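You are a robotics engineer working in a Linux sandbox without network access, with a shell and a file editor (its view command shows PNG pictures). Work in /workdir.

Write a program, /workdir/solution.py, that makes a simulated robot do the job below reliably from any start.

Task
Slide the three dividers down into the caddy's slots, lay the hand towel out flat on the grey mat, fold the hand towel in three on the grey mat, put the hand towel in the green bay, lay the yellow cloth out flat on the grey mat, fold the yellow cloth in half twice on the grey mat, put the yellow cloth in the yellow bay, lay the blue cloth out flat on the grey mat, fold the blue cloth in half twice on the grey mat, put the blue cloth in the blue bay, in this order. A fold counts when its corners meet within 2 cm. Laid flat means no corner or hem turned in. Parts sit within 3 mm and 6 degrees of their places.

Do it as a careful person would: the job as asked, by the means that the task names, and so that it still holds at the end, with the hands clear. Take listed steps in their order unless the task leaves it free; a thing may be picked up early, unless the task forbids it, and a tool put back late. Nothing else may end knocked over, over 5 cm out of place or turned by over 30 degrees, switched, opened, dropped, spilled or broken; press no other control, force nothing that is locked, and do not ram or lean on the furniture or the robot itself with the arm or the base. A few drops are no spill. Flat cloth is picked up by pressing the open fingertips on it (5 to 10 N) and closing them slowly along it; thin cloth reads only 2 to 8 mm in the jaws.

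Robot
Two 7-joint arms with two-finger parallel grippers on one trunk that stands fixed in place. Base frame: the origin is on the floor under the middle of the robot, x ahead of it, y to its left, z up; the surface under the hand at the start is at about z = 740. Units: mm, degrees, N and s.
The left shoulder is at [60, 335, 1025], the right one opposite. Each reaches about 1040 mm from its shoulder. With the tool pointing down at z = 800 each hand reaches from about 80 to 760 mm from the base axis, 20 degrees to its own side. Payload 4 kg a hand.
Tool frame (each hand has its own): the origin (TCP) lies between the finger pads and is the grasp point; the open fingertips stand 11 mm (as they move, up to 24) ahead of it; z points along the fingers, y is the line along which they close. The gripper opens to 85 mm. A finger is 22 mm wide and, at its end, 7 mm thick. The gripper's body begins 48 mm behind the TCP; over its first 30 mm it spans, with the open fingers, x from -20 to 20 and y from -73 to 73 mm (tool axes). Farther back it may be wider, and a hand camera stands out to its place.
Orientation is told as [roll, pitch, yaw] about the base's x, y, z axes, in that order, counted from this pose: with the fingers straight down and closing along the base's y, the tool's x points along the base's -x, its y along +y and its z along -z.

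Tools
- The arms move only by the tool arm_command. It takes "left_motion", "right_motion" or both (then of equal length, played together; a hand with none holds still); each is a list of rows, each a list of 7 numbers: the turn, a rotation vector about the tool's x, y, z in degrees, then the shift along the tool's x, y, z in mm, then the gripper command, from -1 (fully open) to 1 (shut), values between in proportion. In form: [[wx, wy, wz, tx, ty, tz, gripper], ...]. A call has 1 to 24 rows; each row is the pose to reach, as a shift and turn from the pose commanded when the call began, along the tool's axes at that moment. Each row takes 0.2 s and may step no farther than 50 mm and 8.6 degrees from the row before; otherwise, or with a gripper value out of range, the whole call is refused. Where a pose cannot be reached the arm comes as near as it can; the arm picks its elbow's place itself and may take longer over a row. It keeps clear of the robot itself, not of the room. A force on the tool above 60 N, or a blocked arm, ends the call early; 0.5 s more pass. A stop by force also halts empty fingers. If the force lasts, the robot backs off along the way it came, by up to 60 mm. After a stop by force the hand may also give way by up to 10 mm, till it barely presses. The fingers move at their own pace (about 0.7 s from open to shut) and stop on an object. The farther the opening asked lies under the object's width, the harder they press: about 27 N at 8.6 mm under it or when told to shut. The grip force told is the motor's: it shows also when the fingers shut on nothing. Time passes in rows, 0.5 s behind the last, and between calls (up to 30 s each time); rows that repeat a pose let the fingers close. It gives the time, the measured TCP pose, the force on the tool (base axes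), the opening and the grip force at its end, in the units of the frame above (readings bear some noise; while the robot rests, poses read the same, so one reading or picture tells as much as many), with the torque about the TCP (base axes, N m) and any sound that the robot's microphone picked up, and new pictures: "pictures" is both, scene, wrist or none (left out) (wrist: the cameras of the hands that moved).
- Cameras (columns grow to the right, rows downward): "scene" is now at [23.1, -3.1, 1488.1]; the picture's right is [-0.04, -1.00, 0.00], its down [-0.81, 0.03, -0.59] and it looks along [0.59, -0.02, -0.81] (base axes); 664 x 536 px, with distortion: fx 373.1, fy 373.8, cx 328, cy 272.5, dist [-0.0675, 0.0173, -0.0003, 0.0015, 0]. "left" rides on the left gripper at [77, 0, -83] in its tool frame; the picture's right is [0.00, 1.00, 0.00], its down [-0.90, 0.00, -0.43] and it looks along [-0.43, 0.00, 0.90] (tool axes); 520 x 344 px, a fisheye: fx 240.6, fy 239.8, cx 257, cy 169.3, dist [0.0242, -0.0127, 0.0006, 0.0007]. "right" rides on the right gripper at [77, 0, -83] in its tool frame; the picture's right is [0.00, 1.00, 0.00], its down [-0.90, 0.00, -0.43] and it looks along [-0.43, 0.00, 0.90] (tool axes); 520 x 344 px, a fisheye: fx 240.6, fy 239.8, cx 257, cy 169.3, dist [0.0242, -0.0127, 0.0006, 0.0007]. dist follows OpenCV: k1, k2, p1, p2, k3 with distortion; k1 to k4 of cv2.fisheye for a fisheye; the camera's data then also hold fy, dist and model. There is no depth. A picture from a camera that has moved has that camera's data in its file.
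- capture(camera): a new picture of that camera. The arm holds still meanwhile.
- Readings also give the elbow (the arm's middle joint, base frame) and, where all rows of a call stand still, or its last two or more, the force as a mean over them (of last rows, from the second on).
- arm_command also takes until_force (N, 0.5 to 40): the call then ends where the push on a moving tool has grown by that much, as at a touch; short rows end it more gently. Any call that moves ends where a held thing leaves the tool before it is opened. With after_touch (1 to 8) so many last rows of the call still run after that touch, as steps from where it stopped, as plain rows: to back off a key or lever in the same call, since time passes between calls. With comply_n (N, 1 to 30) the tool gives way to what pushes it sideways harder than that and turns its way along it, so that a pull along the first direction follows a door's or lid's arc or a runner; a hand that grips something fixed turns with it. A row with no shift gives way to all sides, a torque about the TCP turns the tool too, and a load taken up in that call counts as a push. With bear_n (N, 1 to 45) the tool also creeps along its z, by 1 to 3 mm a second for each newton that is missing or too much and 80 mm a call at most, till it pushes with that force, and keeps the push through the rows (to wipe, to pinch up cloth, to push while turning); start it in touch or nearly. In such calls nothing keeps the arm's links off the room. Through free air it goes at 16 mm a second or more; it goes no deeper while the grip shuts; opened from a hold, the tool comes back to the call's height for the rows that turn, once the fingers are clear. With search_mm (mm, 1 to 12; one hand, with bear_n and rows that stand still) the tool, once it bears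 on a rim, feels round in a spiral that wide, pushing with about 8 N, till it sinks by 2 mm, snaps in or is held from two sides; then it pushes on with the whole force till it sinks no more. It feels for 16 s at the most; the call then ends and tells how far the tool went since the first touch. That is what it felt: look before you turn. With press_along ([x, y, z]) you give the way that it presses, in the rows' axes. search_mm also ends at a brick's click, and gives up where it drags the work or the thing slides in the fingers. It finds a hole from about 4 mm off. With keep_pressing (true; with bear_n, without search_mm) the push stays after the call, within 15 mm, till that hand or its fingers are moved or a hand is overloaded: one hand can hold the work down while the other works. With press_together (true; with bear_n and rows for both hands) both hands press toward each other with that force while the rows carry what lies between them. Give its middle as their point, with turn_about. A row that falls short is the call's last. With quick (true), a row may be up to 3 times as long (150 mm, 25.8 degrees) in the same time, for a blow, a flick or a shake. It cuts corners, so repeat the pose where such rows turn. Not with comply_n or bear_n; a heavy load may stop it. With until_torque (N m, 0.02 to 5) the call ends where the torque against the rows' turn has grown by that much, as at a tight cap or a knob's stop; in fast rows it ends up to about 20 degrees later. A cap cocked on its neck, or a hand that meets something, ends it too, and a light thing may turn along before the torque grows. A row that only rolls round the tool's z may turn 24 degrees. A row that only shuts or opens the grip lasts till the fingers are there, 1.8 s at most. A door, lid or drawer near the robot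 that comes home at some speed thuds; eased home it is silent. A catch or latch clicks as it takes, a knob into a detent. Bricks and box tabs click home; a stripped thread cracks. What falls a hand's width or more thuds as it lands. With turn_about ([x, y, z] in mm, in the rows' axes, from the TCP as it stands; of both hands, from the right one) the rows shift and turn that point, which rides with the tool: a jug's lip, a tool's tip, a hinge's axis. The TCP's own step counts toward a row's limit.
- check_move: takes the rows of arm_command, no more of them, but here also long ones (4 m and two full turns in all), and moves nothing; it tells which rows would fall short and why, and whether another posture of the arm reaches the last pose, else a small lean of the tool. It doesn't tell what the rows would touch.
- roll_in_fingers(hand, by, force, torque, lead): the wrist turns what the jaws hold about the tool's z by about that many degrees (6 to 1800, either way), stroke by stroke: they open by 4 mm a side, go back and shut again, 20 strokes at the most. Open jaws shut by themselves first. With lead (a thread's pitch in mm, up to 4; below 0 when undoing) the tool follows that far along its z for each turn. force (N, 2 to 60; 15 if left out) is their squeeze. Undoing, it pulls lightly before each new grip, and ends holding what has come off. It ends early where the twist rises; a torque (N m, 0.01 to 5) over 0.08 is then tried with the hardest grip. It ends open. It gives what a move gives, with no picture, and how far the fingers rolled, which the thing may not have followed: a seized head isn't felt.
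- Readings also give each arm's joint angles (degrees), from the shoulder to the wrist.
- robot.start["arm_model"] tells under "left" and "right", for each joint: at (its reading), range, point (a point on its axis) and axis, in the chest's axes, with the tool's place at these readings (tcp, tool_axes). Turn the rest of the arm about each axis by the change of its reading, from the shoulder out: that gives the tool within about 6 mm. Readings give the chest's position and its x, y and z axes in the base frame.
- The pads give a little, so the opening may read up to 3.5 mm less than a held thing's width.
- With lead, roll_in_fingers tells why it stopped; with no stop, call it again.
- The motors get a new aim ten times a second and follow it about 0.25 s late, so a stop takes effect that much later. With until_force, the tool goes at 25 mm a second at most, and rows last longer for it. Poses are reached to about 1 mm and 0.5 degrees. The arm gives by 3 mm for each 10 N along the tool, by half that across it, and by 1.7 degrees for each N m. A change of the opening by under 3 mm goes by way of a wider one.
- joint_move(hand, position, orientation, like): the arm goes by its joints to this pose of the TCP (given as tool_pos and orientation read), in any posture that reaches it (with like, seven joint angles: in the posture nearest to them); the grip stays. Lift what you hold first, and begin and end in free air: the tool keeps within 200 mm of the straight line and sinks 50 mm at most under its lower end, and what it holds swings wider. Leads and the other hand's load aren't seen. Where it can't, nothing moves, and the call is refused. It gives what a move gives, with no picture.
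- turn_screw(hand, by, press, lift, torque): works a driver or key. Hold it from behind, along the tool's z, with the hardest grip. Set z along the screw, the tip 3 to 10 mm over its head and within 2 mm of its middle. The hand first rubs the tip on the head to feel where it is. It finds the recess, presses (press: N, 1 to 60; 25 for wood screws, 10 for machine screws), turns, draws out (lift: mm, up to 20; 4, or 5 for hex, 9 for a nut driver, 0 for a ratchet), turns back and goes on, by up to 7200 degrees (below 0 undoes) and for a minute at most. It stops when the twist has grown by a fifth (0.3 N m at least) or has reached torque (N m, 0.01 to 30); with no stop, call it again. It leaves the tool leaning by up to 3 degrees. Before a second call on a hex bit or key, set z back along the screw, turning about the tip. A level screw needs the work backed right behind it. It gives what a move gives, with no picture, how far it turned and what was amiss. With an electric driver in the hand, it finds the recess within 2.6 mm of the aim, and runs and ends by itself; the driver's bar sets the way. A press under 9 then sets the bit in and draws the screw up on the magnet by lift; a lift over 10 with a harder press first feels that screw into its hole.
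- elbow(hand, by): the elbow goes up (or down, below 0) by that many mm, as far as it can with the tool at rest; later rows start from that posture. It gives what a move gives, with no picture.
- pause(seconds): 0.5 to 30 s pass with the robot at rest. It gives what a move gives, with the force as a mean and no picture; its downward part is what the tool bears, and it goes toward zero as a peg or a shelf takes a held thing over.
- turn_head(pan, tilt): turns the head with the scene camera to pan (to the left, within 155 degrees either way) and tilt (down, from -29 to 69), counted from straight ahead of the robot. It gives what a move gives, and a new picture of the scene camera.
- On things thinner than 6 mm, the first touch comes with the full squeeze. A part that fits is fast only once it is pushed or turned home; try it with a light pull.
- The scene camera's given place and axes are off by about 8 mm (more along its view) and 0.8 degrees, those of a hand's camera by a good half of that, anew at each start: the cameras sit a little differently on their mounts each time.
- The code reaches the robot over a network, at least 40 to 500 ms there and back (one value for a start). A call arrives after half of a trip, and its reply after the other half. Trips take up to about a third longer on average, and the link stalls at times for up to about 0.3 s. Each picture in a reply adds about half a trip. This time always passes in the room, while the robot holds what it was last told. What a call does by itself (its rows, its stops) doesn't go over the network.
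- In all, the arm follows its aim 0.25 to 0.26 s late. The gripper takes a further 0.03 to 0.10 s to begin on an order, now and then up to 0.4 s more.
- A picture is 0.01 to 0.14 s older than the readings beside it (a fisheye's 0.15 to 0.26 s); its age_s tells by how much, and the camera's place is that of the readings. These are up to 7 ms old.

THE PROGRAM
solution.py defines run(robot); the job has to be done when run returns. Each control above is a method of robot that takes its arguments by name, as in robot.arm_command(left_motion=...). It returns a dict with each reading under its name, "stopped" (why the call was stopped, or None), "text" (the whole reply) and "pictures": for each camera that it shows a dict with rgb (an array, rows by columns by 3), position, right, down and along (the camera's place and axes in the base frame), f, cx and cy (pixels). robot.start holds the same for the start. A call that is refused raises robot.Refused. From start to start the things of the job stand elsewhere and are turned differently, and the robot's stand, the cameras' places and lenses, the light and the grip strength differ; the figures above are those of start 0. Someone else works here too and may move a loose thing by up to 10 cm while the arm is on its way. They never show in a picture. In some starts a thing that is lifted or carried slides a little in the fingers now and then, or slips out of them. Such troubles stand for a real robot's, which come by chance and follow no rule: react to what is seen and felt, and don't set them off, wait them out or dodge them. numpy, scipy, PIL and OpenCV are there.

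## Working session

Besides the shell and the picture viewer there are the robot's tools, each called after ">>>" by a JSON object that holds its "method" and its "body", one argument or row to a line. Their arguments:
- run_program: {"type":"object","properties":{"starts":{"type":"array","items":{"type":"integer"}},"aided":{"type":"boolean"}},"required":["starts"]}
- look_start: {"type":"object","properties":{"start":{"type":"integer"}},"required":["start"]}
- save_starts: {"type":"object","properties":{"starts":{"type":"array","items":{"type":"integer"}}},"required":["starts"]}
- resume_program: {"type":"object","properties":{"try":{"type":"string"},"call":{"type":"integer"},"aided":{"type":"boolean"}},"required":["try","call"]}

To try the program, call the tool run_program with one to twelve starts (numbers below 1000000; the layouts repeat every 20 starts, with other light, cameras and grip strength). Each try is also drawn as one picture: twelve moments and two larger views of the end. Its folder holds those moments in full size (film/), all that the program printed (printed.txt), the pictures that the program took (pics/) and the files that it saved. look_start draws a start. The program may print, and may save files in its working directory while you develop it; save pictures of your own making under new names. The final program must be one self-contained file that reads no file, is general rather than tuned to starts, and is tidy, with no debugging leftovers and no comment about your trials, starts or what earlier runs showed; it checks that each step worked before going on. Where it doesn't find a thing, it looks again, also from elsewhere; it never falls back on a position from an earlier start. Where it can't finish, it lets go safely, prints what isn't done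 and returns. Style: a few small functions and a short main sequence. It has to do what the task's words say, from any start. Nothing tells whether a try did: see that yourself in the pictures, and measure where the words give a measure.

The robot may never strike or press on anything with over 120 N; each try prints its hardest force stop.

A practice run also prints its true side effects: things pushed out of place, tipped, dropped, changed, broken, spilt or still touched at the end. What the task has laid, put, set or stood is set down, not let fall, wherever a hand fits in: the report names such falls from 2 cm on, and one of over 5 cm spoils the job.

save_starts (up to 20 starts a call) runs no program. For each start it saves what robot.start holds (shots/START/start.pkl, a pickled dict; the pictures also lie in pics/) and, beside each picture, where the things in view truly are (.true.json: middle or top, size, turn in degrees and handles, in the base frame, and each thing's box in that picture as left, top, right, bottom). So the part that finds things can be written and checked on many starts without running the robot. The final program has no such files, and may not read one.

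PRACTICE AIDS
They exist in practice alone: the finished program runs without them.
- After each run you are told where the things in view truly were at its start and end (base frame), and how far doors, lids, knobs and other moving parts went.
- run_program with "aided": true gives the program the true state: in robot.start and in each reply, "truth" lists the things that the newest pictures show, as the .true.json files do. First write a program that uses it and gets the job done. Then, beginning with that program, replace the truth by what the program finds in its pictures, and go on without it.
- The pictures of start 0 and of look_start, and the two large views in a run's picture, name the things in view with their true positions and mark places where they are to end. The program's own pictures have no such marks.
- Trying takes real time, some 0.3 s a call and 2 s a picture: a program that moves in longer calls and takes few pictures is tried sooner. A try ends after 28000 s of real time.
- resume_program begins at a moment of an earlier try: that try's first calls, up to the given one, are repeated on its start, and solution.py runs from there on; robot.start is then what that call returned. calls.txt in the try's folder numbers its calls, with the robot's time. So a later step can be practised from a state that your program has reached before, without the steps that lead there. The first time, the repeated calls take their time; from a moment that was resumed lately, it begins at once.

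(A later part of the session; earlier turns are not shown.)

```bash
cd /workdir && cat src/cloth.py src/dev.py
```

```text
# ---------------------------------------------------------------- handling cloth

JAW = 50.0          # the opening that a pinch starts from, with one finger on the cloth and one on the mat
HEM = 42.0          # so much of the cloth's edge then stands up between the fingers
ASIDE = 15.0        # a pinch's distance from a corner
WORK = np.array([410.0, 150.0])     # cloth is laid out as near to here as there is room
STYLE = {"stay": True, "lean": 25, "gape": 45, "stroke": 0, "slant": 4}


def wound(hand, before, after):
    """The wrist's wind after the short turn from one pose to another, even if that is past its stop."""
    swing = wrap(bearing(after[:2] - SHOULDER[hand][:2]) - bearing(before[:2] - SHOULDER[hand][:2]))
    return wind(hand, before) + SIDE[hand] * (wrap(after[5] - before[5]) - swing)


def aim_at(point, z, yaw, way=0.0, lean=0.0):
    """An aim for the fingertips, with the hand leaning over toward way."""
    return np.array([*point[:2], z, *lean * heading(yaw - way)[::-1], yaw])


def plan_pinch(room, edges, ending, slant=4.0, hands=HANDS):
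    """The best aims for pinching at these edges (point, outward), and what speaks against them and against their ending."""
    plans = []
    for order, turns in product(permutations(hands, len(edges)), product((90, -90), repeat=len(edges))):
        aims, cost = {}, 0
        for hand, turn, (point, outward) in zip(order, turns, edges):
            aims[hand] = aim_at(point - (HEM - JAW / 2) * heading(outward), room.mat, outward + turn, outward, slant)
            under = placed([*aims[hand][:2], outward], grid((-1, -1), (1, 1), 0.25) * (JAW / 2 + 13, 14))
            cost += 100 * lookup(np.float32(room.blocked), TABLE, under).mean()
            cost += 0.01 * abs(wind(hand, aims[hand]) - wind(hand, room.rig.pose(hand)))
        if max(strain(hand, aim) for hand, aim in aims.items()) < 250:
            last = ending(aims)
            cost += sum(max(abs(wound(hand, aims[hand], last[hand]) - 183) - 145, 0) for hand in aims) / 3
            plans.append((cost + leaning(aims, room.mat, 20)[1] + 0.4 * leaning(last, room.mat)[1], aims))
    return min(plans, key=lambda plan: plan[0], default=(np.inf, None))


def pinch(room, aims):
    """Presses the open fingertips down and shuts them slowly; the one on the cloth stays where it is."""
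    rig = room.rig
    poses = leaning(aims, room.mat, 20)[0]
    room.reach({hand: shifted(pose, dz=60) for hand, pose in poses.items()}, JAW)
    if rig.move({hand: shifted(pose, dz=24) for hand, pose in poses.items()}, 120):
        raise Trouble("a hand was stopped on its way to the cloth")
    rig.move({hand: shifted(pose, dz=1) for hand, pose in poses.items()}, 25, until_force=5)
    rig.grip(poses, JAW, rows=3, bear_n=10)
    pressed = {h: (rig.pose(h) - p)[:3].round(1).tolist() + [round(rig.force(h)[2], 1)] for h, p in poses.items()}
    inward = {hand: np.sign(aim[3]) * heading(aim[5] + 90) * STYLE["stay"] for hand, aim in aims.items()}
    for _ in range(3):
        rig.opening.update({hand: min(rig.width(hand), JAW) for hand in poses})
        rows = max(int(max(rig.opening[hand] for hand in poses) / 4.5), 1)
        if not rig.grip(poses, 0, rows, {hand: way * rig.opening[hand] / 2 for hand, way in inward.items()}, bear_n=10):
            break
    shut = {h: rig.width(h) for h in poses}
    if STYLE.get("pics"):
        for hand in poses: rig.picture(hand)
    rig.move({hand: shifted(rig.pose(hand), dz=13) for hand in poses}, 60, rest=1)
    for h in poses: print("PINCH", h, "stay", STYLE["stay"], "tilt", poses[h][3:5], "pressed", pressed[h], "shut", shut[h], "lifted", rig.width(h))
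    check_hold(rig, poses)


def check_hold(rig, hands):
    if min(rig.width(hand) for hand in hands) < 0.7:
        raise Trouble("the cloth is not in the fingers")


def tips(rig, hands):
    return {hand: fingertips(rig.pose(hand)) * [1, 1, 1, 0, 0, 1] for hand in hands}


def carry(room, course, speed=220.0, **options):
    """Takes the fingertips, with the cloth in them, through a course of aims; a wrist that would meet its stop turns less."""
    goals = {hand: [room.rig.pose(hand)] for hand in course[0]}
    for aims in course:
        for hand, aim in aims.items():
            wind_there = wound(hand, goals[hand][-1], aim)
            aim[5] += SIDE[hand] * (np.clip(wind_there, 38, 328) - wind_there)
        poses, lack = leaning(aims, room.mat)
        if lack > 20: print("lack", round(lack), aims, poses)
        for hand, pose in poses.items():
            goals[hand].append(pose)
    stopped = room.rig.move({hand: poses[1:] for hand, poses in goals.items()}, speed, **options)
    check_hold(room.rig, goals)
    if stopped and "until_force" not in options:
        raise Trouble("a hand was stopped with the cloth")


def release(room, ways):
    """Opens the fingers, and draws each hand off along its way so that the hem falls that way."""
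    rig = room.rig
    rig.grip(ways, STYLE["gape"], rows=1)
    if STYLE.get("pics"):
        for hand in ways: rig.picture(hand)
    steps = ((30, 3), (40, 90)) if STYLE["stroke"] else ((15, 30), (25, 90))
    rig.move({hand: [shifted(rig.pose(hand), *ahead * heading(way), up) for ahead, up in steps] for hand, way in ways.items()}, 150)


def put_down(room):
    """Lowers what the hands still hold onto the free mat, and lets go."""
    rig = room.rig
    shut = [hand for hand in HANDS if rig.opening[hand] < JAW]
    holding = [hand for hand in shut if rig.width(hand) > 0.7]
    if holding and rig.pose(holding[0])[2] > room.mat + 70:
        shift = room.free_spot((110, 110), WORK + (0, 80)) - rig.pose(holding[0])[:2]
        rig.move({hand: [shifted(rig.pose(hand), *shift), shifted(rig.pose(hand), *shift, room.mat + 70 - rig.pose(holding[0])[2])]
                  for hand in shut}, 150)
    if shut:
        rig.grip(shut, JAW, rows=1)


# ---------------------------------------------------------------- spreading

def detour(room, start, end):
    """Points that lead from start to end round the caddy, as far as that is worth the way."""
    def cost(route):
        line = np.vstack([np.linspace(a, b, 30) for a, b in zip(route, route[1:])])
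        return length(np.diff(route, axis=0)).sum() * (1 + 3 * (np.abs(local(room.caddy, line)) < CADDY_HALF + 45).all(1).mean())

    corners = placed(room.caddy, (CADDY_HALF + 60) * np.array([(1, 1), (1, -1), (-1, 1), (-1, -1)]))
    return min([[start, (start + end) / 2, end], *[[start, corner, end] for corner in corners if corner[0] > 300]], key=cost)


def spread_by_one(room, colour, aims):
    """Lets the cloth hang from one pinch and draws it out along the mat, which brings a corner out. Tells where it lies."""
    (hand, aim), = aims.items()
    hang = length(SIZES[colour]) - HEM
    run = min(hang + 130, 470 if hand == "left" else 370)
    middle = room.free_spot((100, run / 2 + 30), WORK)
    start, end, top = middle - (0, run / 2), middle + (0, run / 2), room.mat + hang + 15
    pinch(room, aims)
    yaw = aim[5] + wrap(-aim[5], 180)
    _, via, _ = detour(room, aim[:2], start)
    carry(room, [{hand: a} for a in (aim_at(aim, (room.mat + top) / 2, aim[5]), aim_at(aim, top + 20, aim[5]),
                                     aim_at(via, top + 20, (aim[5] + yaw) / 2), aim_at(start, top, yaw))], rest=2)
    carry(room, [{hand: aim_at(start + (end - start) * k, top + (room.mat + 16 - top) * k, yaw, 90, 15 * k)}
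                 for k in (0.25, 0.5, 0.75, 1)])
    release(room, {hand: 90})
    return np.array([end + (-90, HEM), end + (90, HEM), end + (-90, -hang), end + (90, -hang)])


def abreast(middle, z, line, span, yaws, lean=0.0):
    """Aims for both hands, span apart on a line that points from the right one to the left one, leaning to its right."""
    return {hand: aim_at(middle + SIDE[hand] * span / 2 * heading(line), z, line + yaws[hand], line - 90, lean) for hand in HANDS}


def squared(aims):
    """The line through both hands, their distance, and their yaws from that line with the fingers closing across it."""
    apart = (aims["left"] - aims["right"])[:2]
    return bearing(apart), length(apart), {hand: 180 * (abs(wrap(aim[5] - bearing(apart))) > 90) for hand, aim in aims.items()}


def shake(rig, way, size):
    """Shakes hanging cloth to and fro along way, which throws tucked hems open."""
    rows = {hand: [[0, 0, 0, *map(float, k * size * np.append(heading(way), 0) @ tool_axes(rig.pose(hand))), 1]
                   for k in (1, -1, 1, -1, 1, -1, 0, 0, 0, 0)] for hand in HANDS}
    rig.command(rows, quick=True)


def spread_by_two(room, colour, aims):
    """Lets the cloth hang from two pinches, draws it taut between them and lays it out along the mat. Tells where it lies."""
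    rig, (long, short) = room.rig, SIZES[colour]
    pinch(room, aims)
    line, span, yaws = squared(tips(rig, HANDS))
    middle, across = np.mean([aim[:2] for aim in aims.values()], 0), np.clip(line, 30, 90)
    hang = length(SIZES[colour]) - HEM
    spot = room.free_spot((120, 150), WORK + (0, 70))
    carry(room, [abreast(middle + (spot - middle) * k ** 2, room.mat + hang * min(1.4 * k, 1), line + (across - line) * k ** 2,
                         max(span - 12, 100), yaws) for k in (0.35, 0.7, 1)])
    carry(room, [abreast(spot, room.mat + hang, across, hang, yaws)], 25, until_force=2)
    span = squared(tips(rig, HANDS))[1] - 7
    if STYLE.get("pics"): rig.picture("scene")
    depth = next((other for side, other in ((short, long), (long, short)) if abs(span + 2 * ASIDE - side) < 16), hang + HEM - 20)
    line, drag = (0, np.clip(410 - depth, 50, 130)) if span < 255 else (90, 30)
    print("taut", round(span), depth, line)
    way, half = heading(line - 90), np.array([span / 2 + ASIDE + 15, min(depth, 280 if line else 400) / 2 + 35])
    spot = room.free_spot(half[::-1] if line else half, WORK + (35 if long == short else -25, -100))
    end = spot + (half[1] - 35 - HEM) * way
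    start = end - min(depth - HEM + drag, 280 if line else 400) * way
    top, low = room.mat + depth - HEM + 12, room.mat + 16
    carry(room, [abreast((middle + start) / 2, room.mat + hang, (across + line) / 2, span, yaws),
                 abreast(start, top + 30, line, span, yaws, 10)], rest=0 if STYLE.get("shake") else 2)
    if STYLE.get("shake"):
        shake(rig, line - 90, STYLE["shake"])
    carry(room, [abreast(start + (end - start) * k, top + (low - top) * k, line, span, yaws, STYLE["lean"] * (0.3 + 0.7 * k)) for k in np.linspace(0, 1, 6)], 180)
    release(room, dict.fromkeys(HANDS, line - 90))
    return placed([*end, line - 90], [(u, v) for u in (HEM, HEM - depth) for v in (-short / 2, span / 2 + ASIDE, -span / 2 - ASIDE, short / 2)])


def pairs(colour, outline):
    """Pairs of places on the outline, each with how likely lifting them is to spread the cloth."""
    corners, (long, short), aside = outline.corners()[:6], SIZES[colour], int(ASIDE) + 1
    for a, b in combinations(corners, 2):
        span, line = length(a.tip - b.tip), bearing(a.tip - b.tip)
        ends = [min(c.at - aside, c.at + aside, key=lambda at: abs(heading(outline.edge(at)[1] - line)[0])) for c in (a, b)]
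        straight = outline.bow(a.at, a.at + int(wrap(b.at - a.at, len(outline.rim)))) < 16
        edge = 8 if straight and abs(span - short) < 14 else 5 if straight and abs(span - long) < 14 else 0.3 if span > long + 14 else 1
        if span > 130:
            yield (a.score + 0.08) * (b.score + 0.08) * edge, ends
    for corner, k in product(corners[:3], (1, -1)):
        runs = [run for run in range(135, 240, 15) if outline.bow(corner.at, corner.at + k * run) < 11]
        if runs:
            yield 0.6 * corner.score ** 1.5 * runs[-1] / 200, [corner.at + k * aside, corner.at + k * (runs[-1] - 14)]


def spread_step(room, colour, outline, rng):
    """Lifts the cloth by the most promising one or two places and lays it out again. Tells where it lies."""
    def hung_by_two(aims):
        _, span, yaws = squared(aims)
        return abreast(WORK, room.mat + 50, 0 if span < 255 else 90, span, yaws)

    def hung_by_one(aims):
        return {hand: aim_at(WORK + (0, 280), room.mat + 16, aim[5]) for hand, aim in aims.items()}

    singles = [(0.12 * (corner.score + 0.08), [corner.at + k]) for corner in outline.corners()[:3] for k in (16, -16)]
    options = [(worth * rng.uniform(0.7, 1.3), places) for worth, places in [*pairs(colour, outline), *singles]]
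    best, choice = 0, None
    for worth, places in sorted(options, key=lambda option: -option[0]):
        if worth > best:
            cost, aims = plan_pinch(room, [outline.edge(at) for at in places], hung_by_two if places[1:] else hung_by_one)
            if worth * np.exp(-cost / 12) > best:
                best, choice, note = worth * np.exp(-cost / 12), aims, (round(worth, 2), round(cost, 1))
    if choice is None:
        raise Trouble(f"the {colour} cloth is out of reach")
    print("PLAN", note, choice)
    draw(outline, style_tag(), choice.values())
    return (spread_by_two if len(choice) == 2 else spread_by_one)(room, colour, choice)


def measures(outline, way, sides):
    """By how much the outline's sides along and across way exceed these, and how far it is from four straight sides."""
    figure = outline.figure(way)
    return length(figure - np.roll(figure, 1, 0)) - np.tile(sides, 2), outline.misfit(figure)


def lies_flat(colour, outline):
    excess, misfit = measures(outline, 90, SIZES[colour])
    print("FLAT?", excess, round(misfit, 1), round(outline.area / SIZES[colour].prod(), 3))
    return np.abs(excess).max() < 10 and misfit < 11 and outline.area > 0.94 * SIZES[colour].prod()


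# ---------------------------------------------------------------- folding and stowing

def fold(room, outline, way, share=1.0, slant=4.0, pull=0.0, places=2):
    """Turns the rear edge over along way, onto the line that is this share of the way to the front edge."""
    rig = room.rig
    rear_left, rear_right, front_right, front_left = outline.figure(way)
    part = ASIDE / length(rear_left - rear_right)
    parts = (part, 1 - part) if places == 2 else (0.5,)
    starts = [outline.nearest(rear_left + k * (rear_right - rear_left)) for k in parts]
    ends = [outline.nearest(front_left + k * (front_right - front_left)) for k in parts]
    way = bearing(rear_left - rear_right) - 90

    def course(aims, shift=0.0):
        arcs = {}
        for (hand, aim), start, end in zip(aims.items(), starts, ends):
            first, last = start + (HEM - shift) * heading(way), start + share * (end - start) - (HEM + shift) * heading(way)
            arcs[hand] = [aim_at(first + (last - first) * k, room.mat + 14 + length(last - first) * rise, aim[5], way, STYLE["lean"] * k)
                          for k, rise in ((0, 0), (0.12, 0.17), (0.3, 0.3), (0.5, 0.34), (0.7, 0.28), (0.88, 0.14), (1, 0.03))]
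        return [dict(zip(arcs, step)) for step in zip(*arcs.values())]

    cost, aims = plan_pinch(room, [(start, way + 180) for start in starts], lambda aims: course(aims)[-1], slant)
    print("FOLD", round(cost, 1), aims)
    draw(outline, "F " + style_tag(), aims.values() if aims else ())
    if cost > 25:
        raise Trouble("the cloth lies awkwardly for folding")
    pinch(room, aims)
    carry(room, course(aims, max(pull, 0 if STYLE["stay"] else JAW / 2)), 110, rest=1)
    release(room, dict.fromkeys(aims, way))
    return np.vstack([outline.rim, outline.rim - pull * heading(way)])


def stow_square(room, colour, outline, spine):
    """Carries a folded cloth by its back, which lies toward spine, and lays it into its bay."""
    rear_left, rear_right, front_right, front_left = outline.figure(spine)
    hang = length(front_left + front_right - rear_left - rear_right) / 2 - HEM
    outward, way = bearing(front_left - front_right) - 90, room.caddy[2] + 90 + wrap(spine - room.caddy[2] - 90, 90)
    bay, floor = placed(room.caddy, BAYS[colour][0]), room.mat + FLOOR

    def course(aims):
        (hand, aim), = aims.items()
        yaw, start, end = aim[5] + way - outward, bay - 55 * heading(way), bay + (hang / 2 - HEM / 2 + 8) * heading(way)
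        lifted, high = aim[:2] - hang * heading(outward), room.mat + RIM + hang + 20
        return [{hand: a} for a in (aim_at((aim[:2] + lifted) / 2, room.mat + 0.7 * hang, aim[5]), aim_at(lifted, high, aim[5]),
                                    aim_at(start, high, yaw, way, 30), aim_at(start, floor + hang + 5, yaw, way, 30),
                                    aim_at(end, floor + 18, yaw, way, 20))]

    cost, aims = plan_pinch(room, [(outline.nearest((front_left + front_right) / 2), outward)], lambda aims: course(aims)[-1], STYLE["slant"])
    print("STOW", round(cost, 1), aims)
    draw(outline, "S " + style_tag(), aims.values())
    pinch(room, aims)
    carry(room, course(aims)[:3], 150, rest=1)
    room.rig.picture("scene"); room.rig.picture(*aims)
    carry(room, course(aims)[3:], 80, rest=1)
    release(room, dict.fromkeys(aims, way))


def stow_towel(room, outline):
    """Carries the folded towel by both ends and sets it down in its bay."""
    figure = outline.figure(0)
    ends = [(outline.nearest((a + b) / 2), bearing(b - a) - 90) for a, b in (figure[:2], figure[2:])]
    span = length(ends[0][0] - ends[1][0]) - 2 * HEM
    bay, along = placed(room.caddy, BAYS["green"][0]), 90 + wrap(room.caddy[2], 180)

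    def course(aims):
        line, middle = squared(aims)[0], (ends[0][0] + ends[1][0]) / 2
        high = room.mat + RIM + 50
        return [{hand: aim_at(point + SIDE[hand] * span / 2 * heading(turn), z, aim[5] + turn - line, turn, SIDE[hand] * lean)
                 for hand, aim in aims.items()}
                for point, z, turn, lean in ((middle, high, line, 5), *[(middle + (bay - middle) * k, high, line + (along - line) * k, 10) for k in (0.33, 0.67, 1)],
                                             (bay, room.mat + FLOOR + 20, along, 20))]

    cost, aims = plan_pinch(room, ends, lambda aims: course(aims)[-1], STYLE["slant"])
    print("STOW", round(cost, 1), aims)
    draw(outline, "S " + style_tag(), aims.values())
    STYLE["stay"] = True
    pinch(room, aims)
    carry(room, course(aims)[:-1], 150, rest=1)
    room.rig.picture("scene")
    carry(room, course(aims)[-1:], 80, rest=1)
    release(room, {hand: along + 90 - SIDE[hand] * 90 for hand in HANDS})


# ---- development only
import pickle, time, sys, os, builtins, traceback
np.set_printoptions(suppress=True, precision=1, linewidth=220)
_log = open("log.txt", "w"); _t0 = time.time(); _n = [0]; _clock = [0.0]
_fails = [0]; MAX_FAILS = [3]
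def print(*a, **k):
    if a and a[0] == "Trying again:":
        _fails[0] += 1
        if _fails[0] > MAX_FAILS[0]:
            builtins.print("GIVING UP", *a, file=_log, flush=True); raise SystemError("dev: too many troubles")
    builtins.print("[%d %.0fs r%.0f]" % (_n[0], _clock[0], time.time() - _t0), *a, file=_log, flush=True)
class Spy:
    def __init__(self, robot):
        self._r = robot; self.start = robot.start; self.Refused = robot.Refused; self.truth = robot.start.get("truth"); self.calls = open("spy.txt", "w")
    def __getattr__(self, name):
        f = getattr(self._r, name)
        def call(**k):
            _n[0] += 1
            r = f(**k)
            _clock[0] = r.get("clock", _clock[0])
            if r.get("truth"): self.truth = r["truth"]
            if name == "capture":
                return r
            if name != "check_move":
                builtins.print(_n[0], name, {a: (len(b) if "motion" in a else b) for a, b in k.items()}, r.get("clock"), *[(r[h + "_tool_pos"], r[h + "_orientation"], r[h + "_contact_force"], r[h + "_width"], r[h + "_grasp_force"], r[h + "_joint angles"]) for h in HANDS if h + "_motion" in k or k.get("hand") == h], r["stopped"], file=self.calls, flush=True)
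                odd = [l for l in r["text"].split("\n") if not l.startswith(("left", "right", "clock", "chest", "head", "stopped in row", "stops so far", "hardest press"))]
                if odd: print("TEXT", odd)
                if r["stopped"] and "as much as was asked" not in r["stopped"]: print("STOP", r["stopped"])
            return r
        return call
os.makedirs("v", exist_ok=True)
_pic = Rig.picture
def _picture(self, camera):
    p = _pic(self, camera)
    pickle.dump((camera, p, self.mounts[camera], {k: v for k, v in self.last.items() if k not in ("pictures", "text", "arm_model")}, dict(self.opening)), open("v/%04d.pkl" % _n[0], "wb"))
    return p
Rig.picture = _picture
def save_state(room, tag):
    d = {k: v for k, v in room.__dict__.items() if k != "rig"}
    pickle.dump((d, room.rig.mounts, room.rig.seats, dict(room.rig.opening)), open("state_%s.pkl" % tag, "wb"))
    print("STATE", tag)
def load_state(robot, path):
    d, mounts, seats, opening = pickle.load(open(path, "rb"))
    rig = Rig.__new__(Rig); rig.robot = robot; rig.last = robot.start; rig.mounts, rig.seats, rig.opening = mounts, seats, opening
    rig.arms = {hand: Arm(robot.start['arm_model'][hand], robot.start['chest position']) for hand in HANDS}
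    room = Room(rig); room.__dict__.update(d)
    if "left_tool_pos" not in rig.last:
        rig.last = robot.pause(seconds=0.5)
    return room
START = int(os.getcwd().split("start")[-1].split("_")[0]) if "start" in os.getcwd() else 0
os.makedirs("o", exist_ok=True)
def style_tag():
    return "%s l%d g%d s%d t%d" % ("stay" if STYLE["stay"] else "drag", STYLE["lean"], STYLE["gape"], STYLE["stroke"], STYLE["slant"])
def draw(outline, tag, marks=()):
    v, pts = outline.view, grid(outline.middle - 220, outline.middle + 219, 1.0)
    im = np.ascontiguousarray(v.sample(v.rgb, at_height(pts, 744))[::-1, ::-1, ::-1])
    px = lambda p: tuple(int(x) for x in (pts[-1, -1] - p)[::-1])
    for c in outline.corners():
        if c.score > 0.05:
            cv2.putText(im, "%d" % (100 * c.score), px(c.tip + 24 * unit(c.tip - outline.middle) + (-6, 12)), 0, 0.7, (0, 0, 0), 2)
    for m in marks:
        cv2.circle(im, px(np.asarray(m)[:2]), 10, (255, 0, 255), 1)
    cv2.putText(im, "%d:%d" % (START, _n[0]), (5, 25), 0, 0.9, (255, 255, 255), 2)
    cv2.putText(im, tag, (5, 430), 0, 0.85, (0, 0, 255), 2)
    cv2.imwrite("o/%04d.png" % _n[0], im)
def run(robot):
    try:
        dev(Spy(robot))
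    except Exception:
        print("dev stop" if "dev: too" in traceback.format_exc() else traceback.format_exc()[-700:]); builtins.print(traceback.format_exc()[-80:])
```

```bash
cd /workdir && cat exp/e5.py
```

```text
def begin(robot):
    room = load_state(robot, "/workdir/runs/010_start%d/state_survey.pkl" % START)
    room.park(*HANDS); room.calibrate_head()
    return room
def style_tag():
    return "h%d a%d l%d g%d t%d %s" % (HEM, ASIDE, STYLE["lean"], STYLE["gape"], STYLE["slant"], "sh%d" % STYLE.get("shake", 0))
def film(rig, hands, tag):
    if STYLE.get("film"):
        for hand in hands: rig.picture(hand)
        print("FILM", tag)
def release(room, ways):
    rig = room.rig
    print("RELEASE natural", {h: round(heading(rig.pose(h)[5] - 90 * room.sides[h] - ways[h])[0], 1) for h in ways}, {h: rig.width(h) for h in ways})
    if STYLE.get("film"):
        rig.grip(ways, 11, rows=1); film(rig, ways, "open 11")
    rig.grip(ways, STYLE["gape"], rows=1); film(rig, ways, "open")
    rig.move({hand: [shifted(rig.pose(hand), *ahead * heading(way), up) for ahead, up in ((15, 30), (25, 90))] for hand, way in ways.items()}, 150)
def put_down(room):
    rig = room.rig
    shut = [hand for hand in HANDS if rig.opening[hand] < 10]
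    holding = [hand for hand in shut if rig.width(hand) > 0.7]
    if holding and rig.pose(holding[0])[2] > room.mat + 70:
        shift = room.free_spot((110, 110), WORK + (0, 80)) - rig.pose(holding[0])[:2]
        rig.move({hand: [shifted(rig.pose(hand), *shift), shifted(rig.pose(hand), *shift, room.mat + 70 - rig.pose(holding[0])[2])] for hand in shut}, 150)
    if shut:
        rig.grip(shut, 50, rows=1)

def pair_aims(room, points, way):
    """Both hands over two points, closing along way, the cameras turned away from each other if possible."""
    plans = []
    for order, turns in product(permutations(HANDS), product((90, -90), repeat=2)):
        aims = {hand: aim_at(point, room.mat, way + turn) for hand, point, turn in zip(order, points, turns)}
        if max(strain(hand, aim) for hand, aim in aims.items()) < 250:
            plans.append((leaning(aims, room.mat, 20)[1], aims))
    return min(plans, key=lambda plan: plan[0], default=(np.inf, None))


def shut_on(room, aims, poses, jaw, force):
    rig = room.rig; low = -0.0022 * max(jaw ** 2 - 2500, 0)
    if rig.move({hand: shifted(pose, dz=26 + low) for hand, pose in poses.items()}, 120):
        raise Trouble("a hand was stopped on its way to the cloth")
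    rig.move({hand: shifted(pose, dz=1 + low) for hand, pose in poses.items()}, 25, until_force=5)
    rig.grip(poses, jaw, rows=3, bear_n=force)
    inward = {hand: np.sign(round(aim[3], 3)) * heading(aim[5] + 90) for hand, aim in aims.items()}
    for _ in range(3):
        rig.opening.update({hand: min(rig.width(hand), jaw) for hand in poses})
        rows = max(int(max(rig.opening[hand] for hand in poses) / 4.5), 1)
        if not rig.grip(poses, 0, rows, {hand: way * rig.opening[hand] / 2 for hand, way in inward.items()}, bear_n=force):
            break
    shut = {h: rig.width(h) for h in poses}
    rig.move({hand: shifted(rig.pose(hand), dz=13) for hand in poses}, 60, rest=1)
    for h in poses: print("PINCH", h, "tilt", poses[h][3:5], "shut", shut[h], "lifted", rig.width(h))
    room.sides = {**getattr(room, "sides", {}), **{hand: np.sign(aim[3]) for hand, aim in aims.items()}}
    check_hold(rig, poses)
def pinch(room, aims, jaw=None, force=10):
    jaw = jaw or JAW
    poses = leaning(aims, room.mat, 20)[0]
    room.reach({hand: shifted(pose, dz=60) for hand, pose in poses.items()}, jaw)
    shut_on(room, aims, poses, jaw, force)

def hang_and_lay(room, hands, hang, way, end, drag, tilt=None):
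    rig = room.rig
    now = tips(rig, hands); middle = np.mean([a[:2] for a in now.values()], 0)
    turn = wrap(way - (next(iter(now.values()))[5] + 90), 180)
    def at(point, z, lean=0.0, turn=turn, k=1.0):
        aims = {hand: aim_at(placed([*point, turn], a[:2] - middle), z, a[5] + turn, way, lean) for hand, a in now.items()}
        if tilt:
            for a in aims.values(): a[3:5] += aim_at(a, 0, a[5], tilt[0] + turn, tilt[1] * k)[3:5]
        return aims
    start = end - (hang + drag) * heading(way)
    high = room.mat + hang + 20
    carry(room, [at(middle, room.mat + hang * 0.6, 0, 0, 0.5), at(middle, high, 0, 0), at(start, high, 10)], 120, rest=2)
    rig.picture("scene")
    carry(room, [at(start + (end - start) * k, room.mat + hang + 8 + (18 - hang - 8) * k, STYLE["lean"] * (0.3 + 0.7 * k), turn, 1 - k) for k in (0, 0.25, 0.5, 0.75, 1)], 110, rest=1)
    release(room, dict.fromkeys(hands, way))

def one_hand(room, point, way, roll=0.0):
    plans = [(strain(hand, fingertips(aim_at(point, room.mat, yaw), -1)) + 0.02 * abs(wind(hand, aim_at(point, 0, yaw)) - 183)
              + 0.02 * length(point - SHOULDER[hand][:2]), hand, yaw) for hand, yaw in product(HANDS, (way + 90, way - 90))]
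    _, hand, yaw = min(plans)
    return {hand: aim_at(point, room.mat, yaw, way, roll)}

def fold_by_middle(room, outline, way, jaw, kind="two", force=10):
    rig = room.rig
    rear_left, rear_right, front_right, front_left = outline.figure(way)
    left, right = (rear_left + front_left) / 2, (rear_right + front_right) / 2
    across, way = unit(left - right), bearing(left - right) - 90
    half = (length(rear_left - front_left) + length(rear_right - front_right)) / 4
    hang, lay_way, tilt = half - jaw / 2, 90 * round(way / 90), None
    if kind in ("two", "seq"):
        cost, aims = pair_aims(room, [left - 15 * across, right + 15 * across], way)
    else:
        aims = one_hand(room, right + {"mid": 58, "off": 40, "end": 20}[kind] * across, way)
        hang, tilt = hang + {"mid": 12, "off": 25, "end": 45}[kind], {"end": (way + 90, 30), "off": (way + 90, 12)}.get(kind)
    print("MIDDLE", kind, jaw, force)
    draw(outline, "M %s j%d f%d l%d" % (kind, jaw, force, STYLE["lean"]), aims.values())
    if kind == "seq":
        first, second = sorted(aims, key=lambda h: length(aims[h][:2] - right))
        pinch(room, {first: aims[first]}, jaw, force)
        held = tips(rig, [first])[first]
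        rig.move({first: fingertips(aim_at(held, room.mat + 16, held[5], way - 90, 24), -1)}, 100)
        pose = fingertips(aims[second], -1)
        rig.move({second: [shifted(pose, *90 * across, 90), shifted(pose, dz=50)]}, 220, jaw)
        shut_on(room, {second: aims[second]}, {second: pose}, jaw, force)
    else:
        pinch(room, aims, jaw, force)
    end = np.mean([a[:2] for a in aims.values()], 0) + (half / 2 - jaw / 2 + 10) * heading(lay_way)
    hang_and_lay(room, list(aims), hang, lay_way, end, 35, tilt)
    middle = (left + right) / 2
    return placed([*middle, lay_way], [(u, v) for u in (half / 2 + 20, -half / 2 - 10) for v in (-length(left - right) / 2, length(left - right) / 2)])

def mock_stow(room, outline, kind, hem, diamond):
    globals().update(HEM=hem, JAW=hem + 12)
    rear_left, rear_right, front_right, front_left = figure = outline.figure(0)
    across, outward = unit(front_left - front_right), bearing(front_left - front_right) - 90
    depth = length(front_left + front_right - rear_left - rear_right) / 2
    if kind == "corner":
        corner = figure[figure[:, 0].argmax()] if diamond else front_right
        outward = bearing(corner - figure.mean(0)); edges = [(outline.nearest(corner), outward)]; depth = 174
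    elif kind == "one":
        edges = [(outline.nearest((front_left + front_right) / 2), outward)]
    else:
        edges = [(outline.nearest(p), outward) for p in (front_left - 13 * across, front_right + 13 * across)]
    cost, aims = plan_pinch(room, edges, lambda a: a)
    print("STOW", kind, hem, round(cost, 1)); draw(outline, "S %s h%d" % (kind, hem), aims.values())
    pinch(room, aims)
    way = (0 if diamond else -45) if kind == "corner" else 0
    middle = np.array([420, np.clip(outline.middle[1], 150, 220)])
    hang_and_lay(room, list(aims), depth - hem + (10 if kind == "one" else 0), way, middle + (depth / 2 - hem) * heading(way), 40 if kind == "corner" else 15)
    return middle + 70 * np.array([(1, 1), (1, -1), (-1, 1), (-1, -1)])

def side_look(room, o):
    rig = room.rig
    room.reach({"left": rig.overlook("left", at_height(o.middle + (-15, 45), room.mat), 115, -80, -28, 16)}, OPEN)
    im = cv2.resize(rig.picture("left")["rgb"][40:260, 150:370, ::-1], (440, 440), interpolation=cv2.INTER_CUBIC)
    cv2.putText(im, "%d:%d" % (START, _n[0]), (5, 25), 0, 0.9, (255, 255, 255), 2); cv2.imwrite("o/%04d.png" % _n[0], im)

def dev(robot):
    room = begin(robot); rig = room.rig; rng = np.random.default_rng(START + 16)
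    colour = "yellow" if START % 2 else "blue"; turn = [START]
    def style():
        hem = float(rng.choice([42, 50]))
        globals().update(HEM=hem, JAW=hem + 8, ASIDE=15.0)
        STYLE.update(stay=True, lean=int(rng.choice([35, 45])), gape=30, stroke=0, slant=4, film=False, shake=int(rng.choice([0, 30, 55])))
    def folded(rim, sides, limit):
        o = view_cloth(room, colour, rim)
        excess, misfit = measures(o, 0, sides)
        print("FOLDED?", excess, round(misfit, 1))
        if sides[0] < 200:
            draw(o, "bundle"); side_look(room, o)
        if excess.max() > limit or excess.min() < -limit - 12 or misfit > limit + 3:
            draw(o, "bad fold"); raise Trouble("bad fold")
        return o
    rim = None
    while _clock[0] < 700:
        try:
            o = view_cloth(room, colour, rim); rim = o.rim
            flat = lies_flat(colour, o); style()
            excess, misfit = measures(o, 90, SIZES[colour]); share = o.area / SIZES[colour].prod()
            if not (share > 0.93 and np.abs(excess).max() < 12 and misfit < 18):
                rim = spread_step(room, colour, o, rng); continue
            STYLE["lean"] = 30
            o = folded(fold_by_middle(room, o, -90, 48), (245, 123), 14)
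            turn[0] += 1; kind = ["two", "seq", "mid", "off", "end"][turn[0] % 5]
            o = folded(fold_by_middle(room, o, 0, 66, kind, int(rng.choice([12, 20]))), (123, 123), 20)
            for _ in range(2):
                STYLE["lean"] = 18
                how = "corner" if kind == "end" else str(rng.choice(["two", "one", "corner"]))
                o = folded(mock_stow(room, o, how, float(rng.choice([48, 58])), kind == "end"), (123, 123), 18)
            rim = o.rim
        except Trouble as t:
            print("trouble:", t); put_down(room); rim = None
```

```bash
cd /workdir && cat src/dividers.py; cat tools/fake.py tools/lib.py
```

```text
# ---------------------------------------------------------------- the dividers

PLATE = np.array([86.0, 15.0])      # half the length and half the height of a divider
PLATE_GRASP = 24.0                  # the TCP's height over a held divider's middle
LEAN = 15.0                         # the hand leans along a divider by so much, which gives its camera a view of the caddy
PLATE_CARRY = 60.0                  # the height of a carried divider's lower edge over the mat
HANDY = np.array([420.0, 120.0])    # both hands work easily about here


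def other(hand):
    return HANDS[hand == "left"]


def easiest(hand, poses):
    return min(poses, key=lambda pose: strain(hand, pose) + 0.01 * abs(wind(hand, pose) - 170))


def slot_frame(caddy, slot):
    """A slot's pose, with its yaw pointing at the post."""
    return np.array([*placed(caddy, slot[:2]), caddy[2] + bearing(POST - slot[:2])])


def bar_plainness(light, points, pose, breadth):
    """By what share a bar is darker than what lies beside it, all along, and than what lies beyond both its ends."""
    def at(u, v):
        return lookup(light, points, placed(pose, np.stack(np.broadcast_arrays(u, v), -1)))

    along, ends = np.linspace(-76, 76, 20), np.array([-1.0, 1.0])
    beside = np.minimum(at(along, breadth / 2 + 4), at(along, -breadth / 2 - 4))
    return min(np.percentile(1 - at(along, 0) / beside, 30), 1.3 * (1 - np.median(at(along, 0)) / at(94 * ends, 0)).min())


def dark_bars(room, view, points, height, breadths):
    """Dark bars as long as a divider, as (pose, breadth, plainness); the caddy's walls and filled slots are left out."""
    def bar(p, breadth):
        u, v = np.moveaxis(np.abs(p), -1, 0)
        inside, beside = (u < 86) & (v < breadth / 2), (u < 100) & (v < breadth / 2 + 8)
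        return inside - (beside & ~inside) * 0.8 * inside.sum() / (beside & ~inside).sum()

    usable = view.clear.copy()
    rim = CADDY_HALF * np.array([(1, 1), (1, -1), (-1, -1), (-1, 1), (1, 1)])
    for ends in [*zip(rim, rim[1:]), *[(POST, 2 * np.array(slot) - POST) for slot in room.filled]]:
        for spot in placed(room.caddy, np.linspace(*ends, 40)):
            post = [at_height(spot + (u, v), room.mat + z) for u in (-7, 7) for v in (-7, 7) for z in (0, RIM + 2)]
            cv2.fillConvexPoly(usable, cv2.convexHull(np.int32(view.project(post))), 0)
    level, cell = at_height(points, room.mat + height), points[1, 0, 0] - points[0, 0, 0]
    light = view.sample(lightness(view.rgb), level, 1)
    dark = np.clip((0.78 - light / ndimage.grey_closing(light, int(48 / cell))) / 0.3, 0, 1)
    dark *= view.sample(usable, level) * room.on_mat(points)
    found = [matches(dark, points, lambda p: bar(p, breadth), (104, 104), range(0, 180, 3)) for breadth in breadths]
    bars = []
    for _ in range(8):
        (pose, score), breadth = max(zip((peak(points, *maps) for maps in found), breadths), key=lambda f: f[0][1])
        if score < 0.2:
            break
        for scores, turns in found:
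            scores[(np.abs(local(pose, points)) < (130, 22)).all(-1) & (np.abs(wrap(turns - pose[2], 180)) < 20)] = 0
        pose, half, _ = fit_box(dark, points, pose, np.array([86.5, breadth / 2]), give=(0, 1))
        bars.append((pose, 2 * abs(half[1]), bar_plainness(light, points, pose, 2 * abs(half[1]))))
    return sorted(bars, key=lambda bar: -bar[2])


def look_at_bar(room, hand, guess):
    """Looks straight down on a divider near guess, on a fallen one first. Gives its pose and its breadth, or None."""
    def rank(bar):
        aside = abs(local(bar[0], view.origin)[1])
        return aside - 200 * (bar[1] > 11 + 0.14 * aside)

    rig = room.rig
    for _ in range(4):
        poses = [rig.overlook(hand, at_height(guess, room.mat + 20), 250, yaw, pitch)
                 for yaw in (guess[2], guess[2] + 180) for pitch in (0, 10)]
        rig.travel({hand: easiest(hand, poses)}, room.mat + 110, opening=OPEN, rest=1)
        view = rig.look(hand)
        points = grid(guess[:2] - 150, guess[:2] + 150, 1.5)
        bars = [bar for bar in dark_bars(room, view, points, RIM - 2, (5, 14)) if bar[1] < 20 and bar[2] > 0.19]
        bars += [bar for bar in dark_bars(room, view, points, 8, (28,)) if 20 < bar[1] < 38 and bar[2] > 0.3]
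        print("bars", [(p, round(b), round(q, 2)) for p, b, q in bars])
        if not bars:
            return None
        pose, breadth, _ = min(bars, key=rank)
        if (np.abs(local(pose, guess)) < (25, 10)).all():
            return pose, breadth
        guess = pose
    return None


def find_divider(room):
    """A divider that is in no slot yet: the hand to take it with, its pose and its breadth seen from above."""
    view = room.rig.look("scene")
    room.map_mat(view)
    guesses = [bar[0] for bar in dark_bars(room, view, grid((200, -500), (950, 700), 2.5), 17, (12, 26))[:3]]
    for guess in guesses + [np.array([*placed(room.caddy, mid), room.caddy[2] + 90]) for mid, _ in BAYS.values()]:
        hand = min(HANDS, key=lambda h: length(guess[:2] - SHOULDER[h][:2]))
        room.park(other(hand))
        found = look_at_bar(room, hand, guess)
        if found:
            return hand, *found
    raise Trouble("no divider is to be seen")


def holding_pose(hand, pose, z, lean):
    """A hand's pose for an upright divider with its middle at pose and z, leaning along it toward the shoulder."""
    yaws = (pose[2], pose[2] + 180)
    return easiest(hand, [np.array([*(pose[:2] + 0.4 * lean * heading(yaw)), z + PLATE_GRASP, 0, lean, yaw]) for yaw in yaws])


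def clamp_bar(room, hand, pose, opening):
    """Straddles a fallen divider, feels for what it lies on and shuts. Gives the width that is held."""
    rig = room.rig
    above = easiest(hand, [np.array([*pose[:2], room.mat + 85, 0, 0, yaw]) for yaw in (pose[2], pose[2] + 180)])
    rig.move({hand: above}, opening=opening)
    rig.move({hand: shifted(above, dz=-72)}, speed=25, until_force=3)
    rig.grip([hand], 0, rows=8, bear_n=2)
    rig.move({hand: shifted(rig.pose(hand), dz=15)}, speed=40)
    return rig.width(hand)


def lay_bar(room, hand, spot):
    """Lays a divider that is held by its edges flat on the free mat, along x."""
    rig = room.rig
    above = easiest(hand, [np.array([*spot, room.mat + 60, 0, 0, yaw]) for yaw in (0, 180)])
    if not rig.travel({hand: above}, room.mat + 85, speed=150):
        rig.move({hand: shifted(above, dz=-45)}, speed=25, until_force=3)
    rig.grip([hand], 46)
    rig.move({hand: shifted(rig.pose(hand), dz=60)})


def hand_over(room, pose):
    """The left hand lifts a divider that lies flat along x by its edges, and the right one takes it by its faces."""
    rig = room.rig
    pose = np.array([*pose[:2], wrap(pose[2], 180)])
    if not 25 < clamp_bar(room, "left", np.array([*placed(pose, (50, 0)), pose[2]]), 46) < 33:
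        raise Trouble("the fallen divider was missed")
    slant = np.sqrt(0.5)
    middle = at_height(pose[:2], room.mat + 60)
    giver = np.array([*middle + (50, 20.5 * slant, 20.5 * slant), 45, 0, 180])
    taker = np.array([*middle + (-10, -PLATE_GRASP * slant, PLATE_GRASP * slant), 45, 0, 0])
    ready = shifted(taker, dy=-35, dz=35)
    if rig.move({"left": [shifted(rig.pose("left"), dz=30), giver]}, speed=100):
        raise Trouble("the fallen divider slipped")
    rig.travel({"right": shifted(ready, dy=-50, dz=50)}, room.mat + 140, opening=30)
    rig.move({"right": [ready, taker]}, speed=60)
    rig.grip(["right"], 0, rows=5)
    rig.grip(["left"], 48)
    rig.move({"left": shifted(giver, dy=70, dz=70)}, speed=100)
    room.park("left")
    rig.move({"right": np.array([*middle[:2], room.mat + PLATE_CARRY + 40, 0, 0, 0])}, speed=100)


def take_divider(room):
    """Takes a divider upright, from its holder or from where it fell. Gives the hand."""
    rig = room.rig
    for _ in range(3):
        hand, pose, breadth = find_divider(room)
        spot = room.free_spot((125, 70), HANDY)
        if breadth < 10:
            hold = holding_pose(hand, pose, room.mat + FLOOR + PLATE[1], LEAN)
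            rig.move({hand: shifted(hold, dz=28)}, opening=26)
            if not rig.move({hand: hold}, speed=25, until_force=5):
                rig.grip([hand], 0, rows=4)
            rig.move({hand: shifted(rig.pose(hand), dz=42)}, speed=100)
            return hand
        if hand == "left" and breadth > 26 and abs(wrap(pose[2], 180)) < 15 and length(pose[:2] - spot) < 160:
            hand_over(room, pose)
            return "right"
        if clamp_bar(room, hand, pose, 46) < 6:
            rig.move({hand: shifted(rig.pose(hand), dz=30)}, speed=100)
            return hand
        lay_bar(room, hand, spot)
        room.park(hand)
    raise Trouble("a fallen divider could not be taken up")


def plate_in_plane(view, frame, z):
    """A divider in the upright plane through frame: how far along it, how high and at what slope, and how plainly."""
    def rim(p):
        beyond = (np.abs(p) - PLATE).max(-1) - 0.5
        return np.where(np.abs(beyond) < 5, -np.sign(beyond), 0)

    points = grid((-160, -50), (160, 50), 1.0)
    dark = view.sample(darkness(view.rgb), at_height(placed(frame, points * [1, 0]), z + points[..., 1]))
    rough, _ = peak(points, *matches(dark, points, rim, (95, 60), range(-24, 25, 2)))
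    pose, _, contrast = fit_box(dark, points, rough, PLATE + 0.7)
    return pose + [0, z, 0], contrast


def side_views(room, hand, frame, height):
    """Poses from which a hand's camera sees the faces of a divider that stands at frame."""
    return [room.rig.overlook(hand, at_height(placed([*frame[:2], yaw], (0, side * 175)), room.mat + height), 215, yaw)
            for yaw in (frame[2], frame[2] + 180) for side in (-1, 1)]


def holds_divider(rig, hand):
    return rig.opening[hand] == 0 and 1.5 < rig.width(hand) < 6


def carry_divider(room, hand, frame):
    rig = room.rig
    hover = holding_pose(hand, frame, room.mat + PLATE_CARRY + PLATE[1], LEAN * (rig.pose(hand)[4] > LEAN / 2))
    if not holds_divider(rig, hand) or rig.travel({hand: hover}, hover[2], speed=160, rest=1) or not holds_divider(rig, hand):
        raise Trouble("the divider is not in the fingers")


def inspect_grasp(room, hand):
    """Shows the held divider to the other hand. Gives the TCP's place in its frame and the pitch that levels it."""
    rig, watcher = room.rig, other(hand)
    carry_divider(room, hand, np.array([*room.free_spot((125, 70), HANDY), 0]))
    now = rig.pose(hand)
    frame = now[[0, 1, 5]]
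    poses = [pose for pose in side_views(room, watcher, frame, PLATE_CARRY - 15) if (pose[1] - now[1]) * SIDE[watcher] > 0]
    rig.travel({watcher: easiest(watcher, poses)}, room.mat + 130, opening=OPEN, rest=1)
    seen, contrast = plate_in_plane(rig.look(watcher), frame, now[2] - PLATE_GRASP)
    room.park(watcher)
    print("seen", seen, contrast, now)
    if contrast < 0.3:
        raise Trouble("the divider is not seen in the hand")
    return local(seen, (0, now[2])), now[4] + seen[2]


def sight_caddy(room, hand):
    """Corrects the caddy's pose by a picture from a hand's camera, and gives that view."""
    picture = room.rig.picture(hand)
    pose, mount = fit_caddy([picture], room.caddy, room.mat + FLOOR, room.rig.mounts[hand])
    print("caddy", pose)
    room.sure = pose is not None
    if not room.sure:
        raise Trouble("the caddy is not where it was")
    room.caddy = pose
    return View(picture, mount)


def push_in(room, hand, slot, grasp, overshoot):
    """Tips one end of the held divider into its slot, slides it up to the post, levels it and pushes it home."""
    def carrying(along, z, slope):
        """The hand's pose that has the divider's middle so far toward the post, at z, with that end sloping up."""
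        ahead, up = placed([0, z, facing * slope], grasp[0])
        spot = placed(frame, (along + facing * ahead, 0))
        return np.array([*spot, up, 0, grasp[1] - facing * slope, frame[2] + 90 - 90 * facing])

    rig = room.rig
    carry_divider(room, hand, slot_frame(room.caddy, slot))
    sight_caddy(room, hand)
    frame = slot_frame(room.caddy, slot)
    facing = np.sign(heading(rig.pose(hand)[5]) @ heading(frame[2]))
    home, rim = room.mat + FLOOR + PLATE[1], room.mat + RIM + PLATE[1]
    rig.move({hand: carrying(-3, rim + 9, -3)}, speed=60)
    stopped = rig.move({hand: [carrying(-3, rim - 0.5, -3), carrying(overshoot, rim - 0.5, -3),
                               carrying(overshoot, rim - 4, 0), carrying(0, rim - 8, 0)]}, speed=14, rest=2)
    print("force", rig.force(hand), rig.last[hand + "_wrist_torque"], rig.pose(hand) - carrying(0, rim - 8, 0))
    if not stopped and rig.force(hand)[2] < 6:
        rig.move({hand: carrying(0, home - 5, 0)}, speed=20, until_force=12)
        print("home", rig.force(hand), rig.pose(hand) - carrying(0, home, 0))
        if rig.pose(hand)[2] < carrying(0, home + 4, 0)[2]:
            rig.grip([hand], 24)
    rig.move({hand: shifted(rig.pose(hand), dz=50)}, speed=60, rest=1)
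    if rig.opening[hand] == 0:
        raise Trouble("the divider did not go in")


def seated(room, hand, slot):
    """Whether a hand's camera shows a divider level and at the bottom of this slot."""
    frame, home = slot_frame(room.caddy, slot), room.mat + FLOOR + PLATE[1]
    pose = min(side_views(room, hand, frame, FLOOR + PLATE[1]),
               key=lambda p: 10 * strain(hand, p) + length(p[:2] - room.caddy[:2]) + abs(wrap(p[5] - room.rig.pose(hand)[5])))
    room.rig.travel({hand: pose}, room.mat + 110, opening=OPEN, rest=1)
    view = sight_caddy(room, hand)
    (along, z, slope), contrast = plate_in_plane(view, slot_frame(room.caddy, slot), home)
    print("seated", along, z - home, slope, contrast)
    return contrast > 0.3 and abs(along) < 10 and abs(z - home) < 3.5 and abs(slope) < 1.6


def fit_divider(room, slot):
    rig, hand = room.rig, "left"
    for overshoot in (1.0, 2.0, 0.0, 1.0, 3.0, -1.0, 1.0, 2.0):
        try:
            if not holds_divider(rig, hand):
                room.park(*HANDS)
                hand = take_divider(room)
            grasp = inspect_grasp(room, hand)
            room.find_caddy()
            push_in(room, hand, slot, grasp, overshoot)
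            if seated(room, hand, slot):
                room.filled.append(slot)
                return
        except Trouble as trouble:
            print("Trying again:", trouble)
    raise Trouble("a slot is still empty")
# dry run of solution.py against a kinematic stand-in that replays stored pictures: catches plain coding errors only
import sys, os, pickle, glob, numpy as np
run, pics = sys.argv[1], [int(a) for a in sys.argv[2:]]
os.makedirs('/tmp/fake_start'+run.split('start')[1], exist_ok=True); os.chdir('/tmp/fake_start'+run.split('start')[1])
exec(open('/workdir/solution.py').read().replace('def run(', 'def run_('))
def raw(n): return pickle.load(open('/workdir/runs/%s/v/%04d.pkl'%(run,n),'rb'))
class Fake:
    Refused = KeyError
    def __init__(s):
        s.st = dict(raw(4)[3]); s.st['arm_model']=pickle.load(open(glob.glob('/workdir/shots/*/start.pkl')[0],'rb'))['arm_model']; s.start = s.st; s.st['text']='clock'; s.st['stopped']=None; s.k = 0
    def out(s): s.st = dict(s.st, clock=s.st['clock']+4, stopped=None); return s.st
    def joint_move(s, hand, position, orientation, like):
        s.st[hand+'_tool_pos'], s.st[hand+'_orientation'] = position, orientation; s.j(hand); return s.out()
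    def j(s,h): s.st[h+'_joint angles']=[-SIDE[h]*bearing(np.array(s.st[h+'_tool_pos'][:2])-SHOULDER[h][:2])-10,35,-12,85,5,60]+[185-wind(h,np.array([*s.st[h+'_tool_pos'],*s.st[h+'_orientation']]))]
    def arm_command(s, **k):
        for h in HANDS:
            if h+'_motion' in k:
                rows=np.array(k[h+'_motion']); assert len(rows)<=24
                p=np.array([*s.st[h+'_tool_pos'],*s.st[h+'_orientation']]); A=tool_axes(p); r=rows[-1]
                R=A@Rotation.from_rotvec(r[:3],degrees=True).as_matrix()@np.diag([-1,1,-1])
                s.st[h+'_tool_pos']=(p[:3]+A@r[3:6]).tolist(); s.st[h+'_orientation']=Rotation.from_matrix(R).as_euler('xyz',degrees=True).tolist()
                s.st[h+'_width']=max(3,(1-r[6])*42.5); s.j(h)
        return s.out()
    def elbow(s,**k): return s.out()
    def pause(s,**k): return s.out()
    def turn_head(s,**k): return s.out()
fake=Fake(); cur=[0]
def picture(self, camera):
    n=pics[cur[0]%len(pics)]
    if camera=='scene': n=max(m for m in (int(f[-8:-4]) for f in glob.glob('/workdir/runs/%s/v/*.pkl'%run)) if m<n and raw(m)[0]=='scene')
    elif self.opening[camera]>80: cur[0]+=1
    return raw(n)[1]
Rig.picture=picture
dev(Spy(fake))
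import glob, pickle, os
for f in ['base','vision','rig','caddy','dividers','sight','cloth']:
    if os.path.exists(f'/workdir/src/{f}.py'): exec(open(f'/workdir/src/{f}.py').read())
np.set_printoptions(suppress=True,precision=1,linewidth=200)
def rundir(r): return '/workdir/runs/'+r if '_' in r else glob.glob('/workdir/runs/'+r+'*')[0]
def raw(run,n): return pickle.load(open(rundir(run)+'/v/%04d.pkl'%n,'rb'))
def load(run,n):
    cam,p,m,*_=raw(run,n); return View(p,m)
def numbers(run): return sorted(int(f[-8:-4]) for f in glob.glob(rundir(run)+'/v/*.pkl'))
def room_of(run):
    d, mounts, seats, opening = pickle.load(open(rundir(run)+'/state_survey.pkl','rb'))
    room = Room(None); room.__dict__.update(d); return room
```

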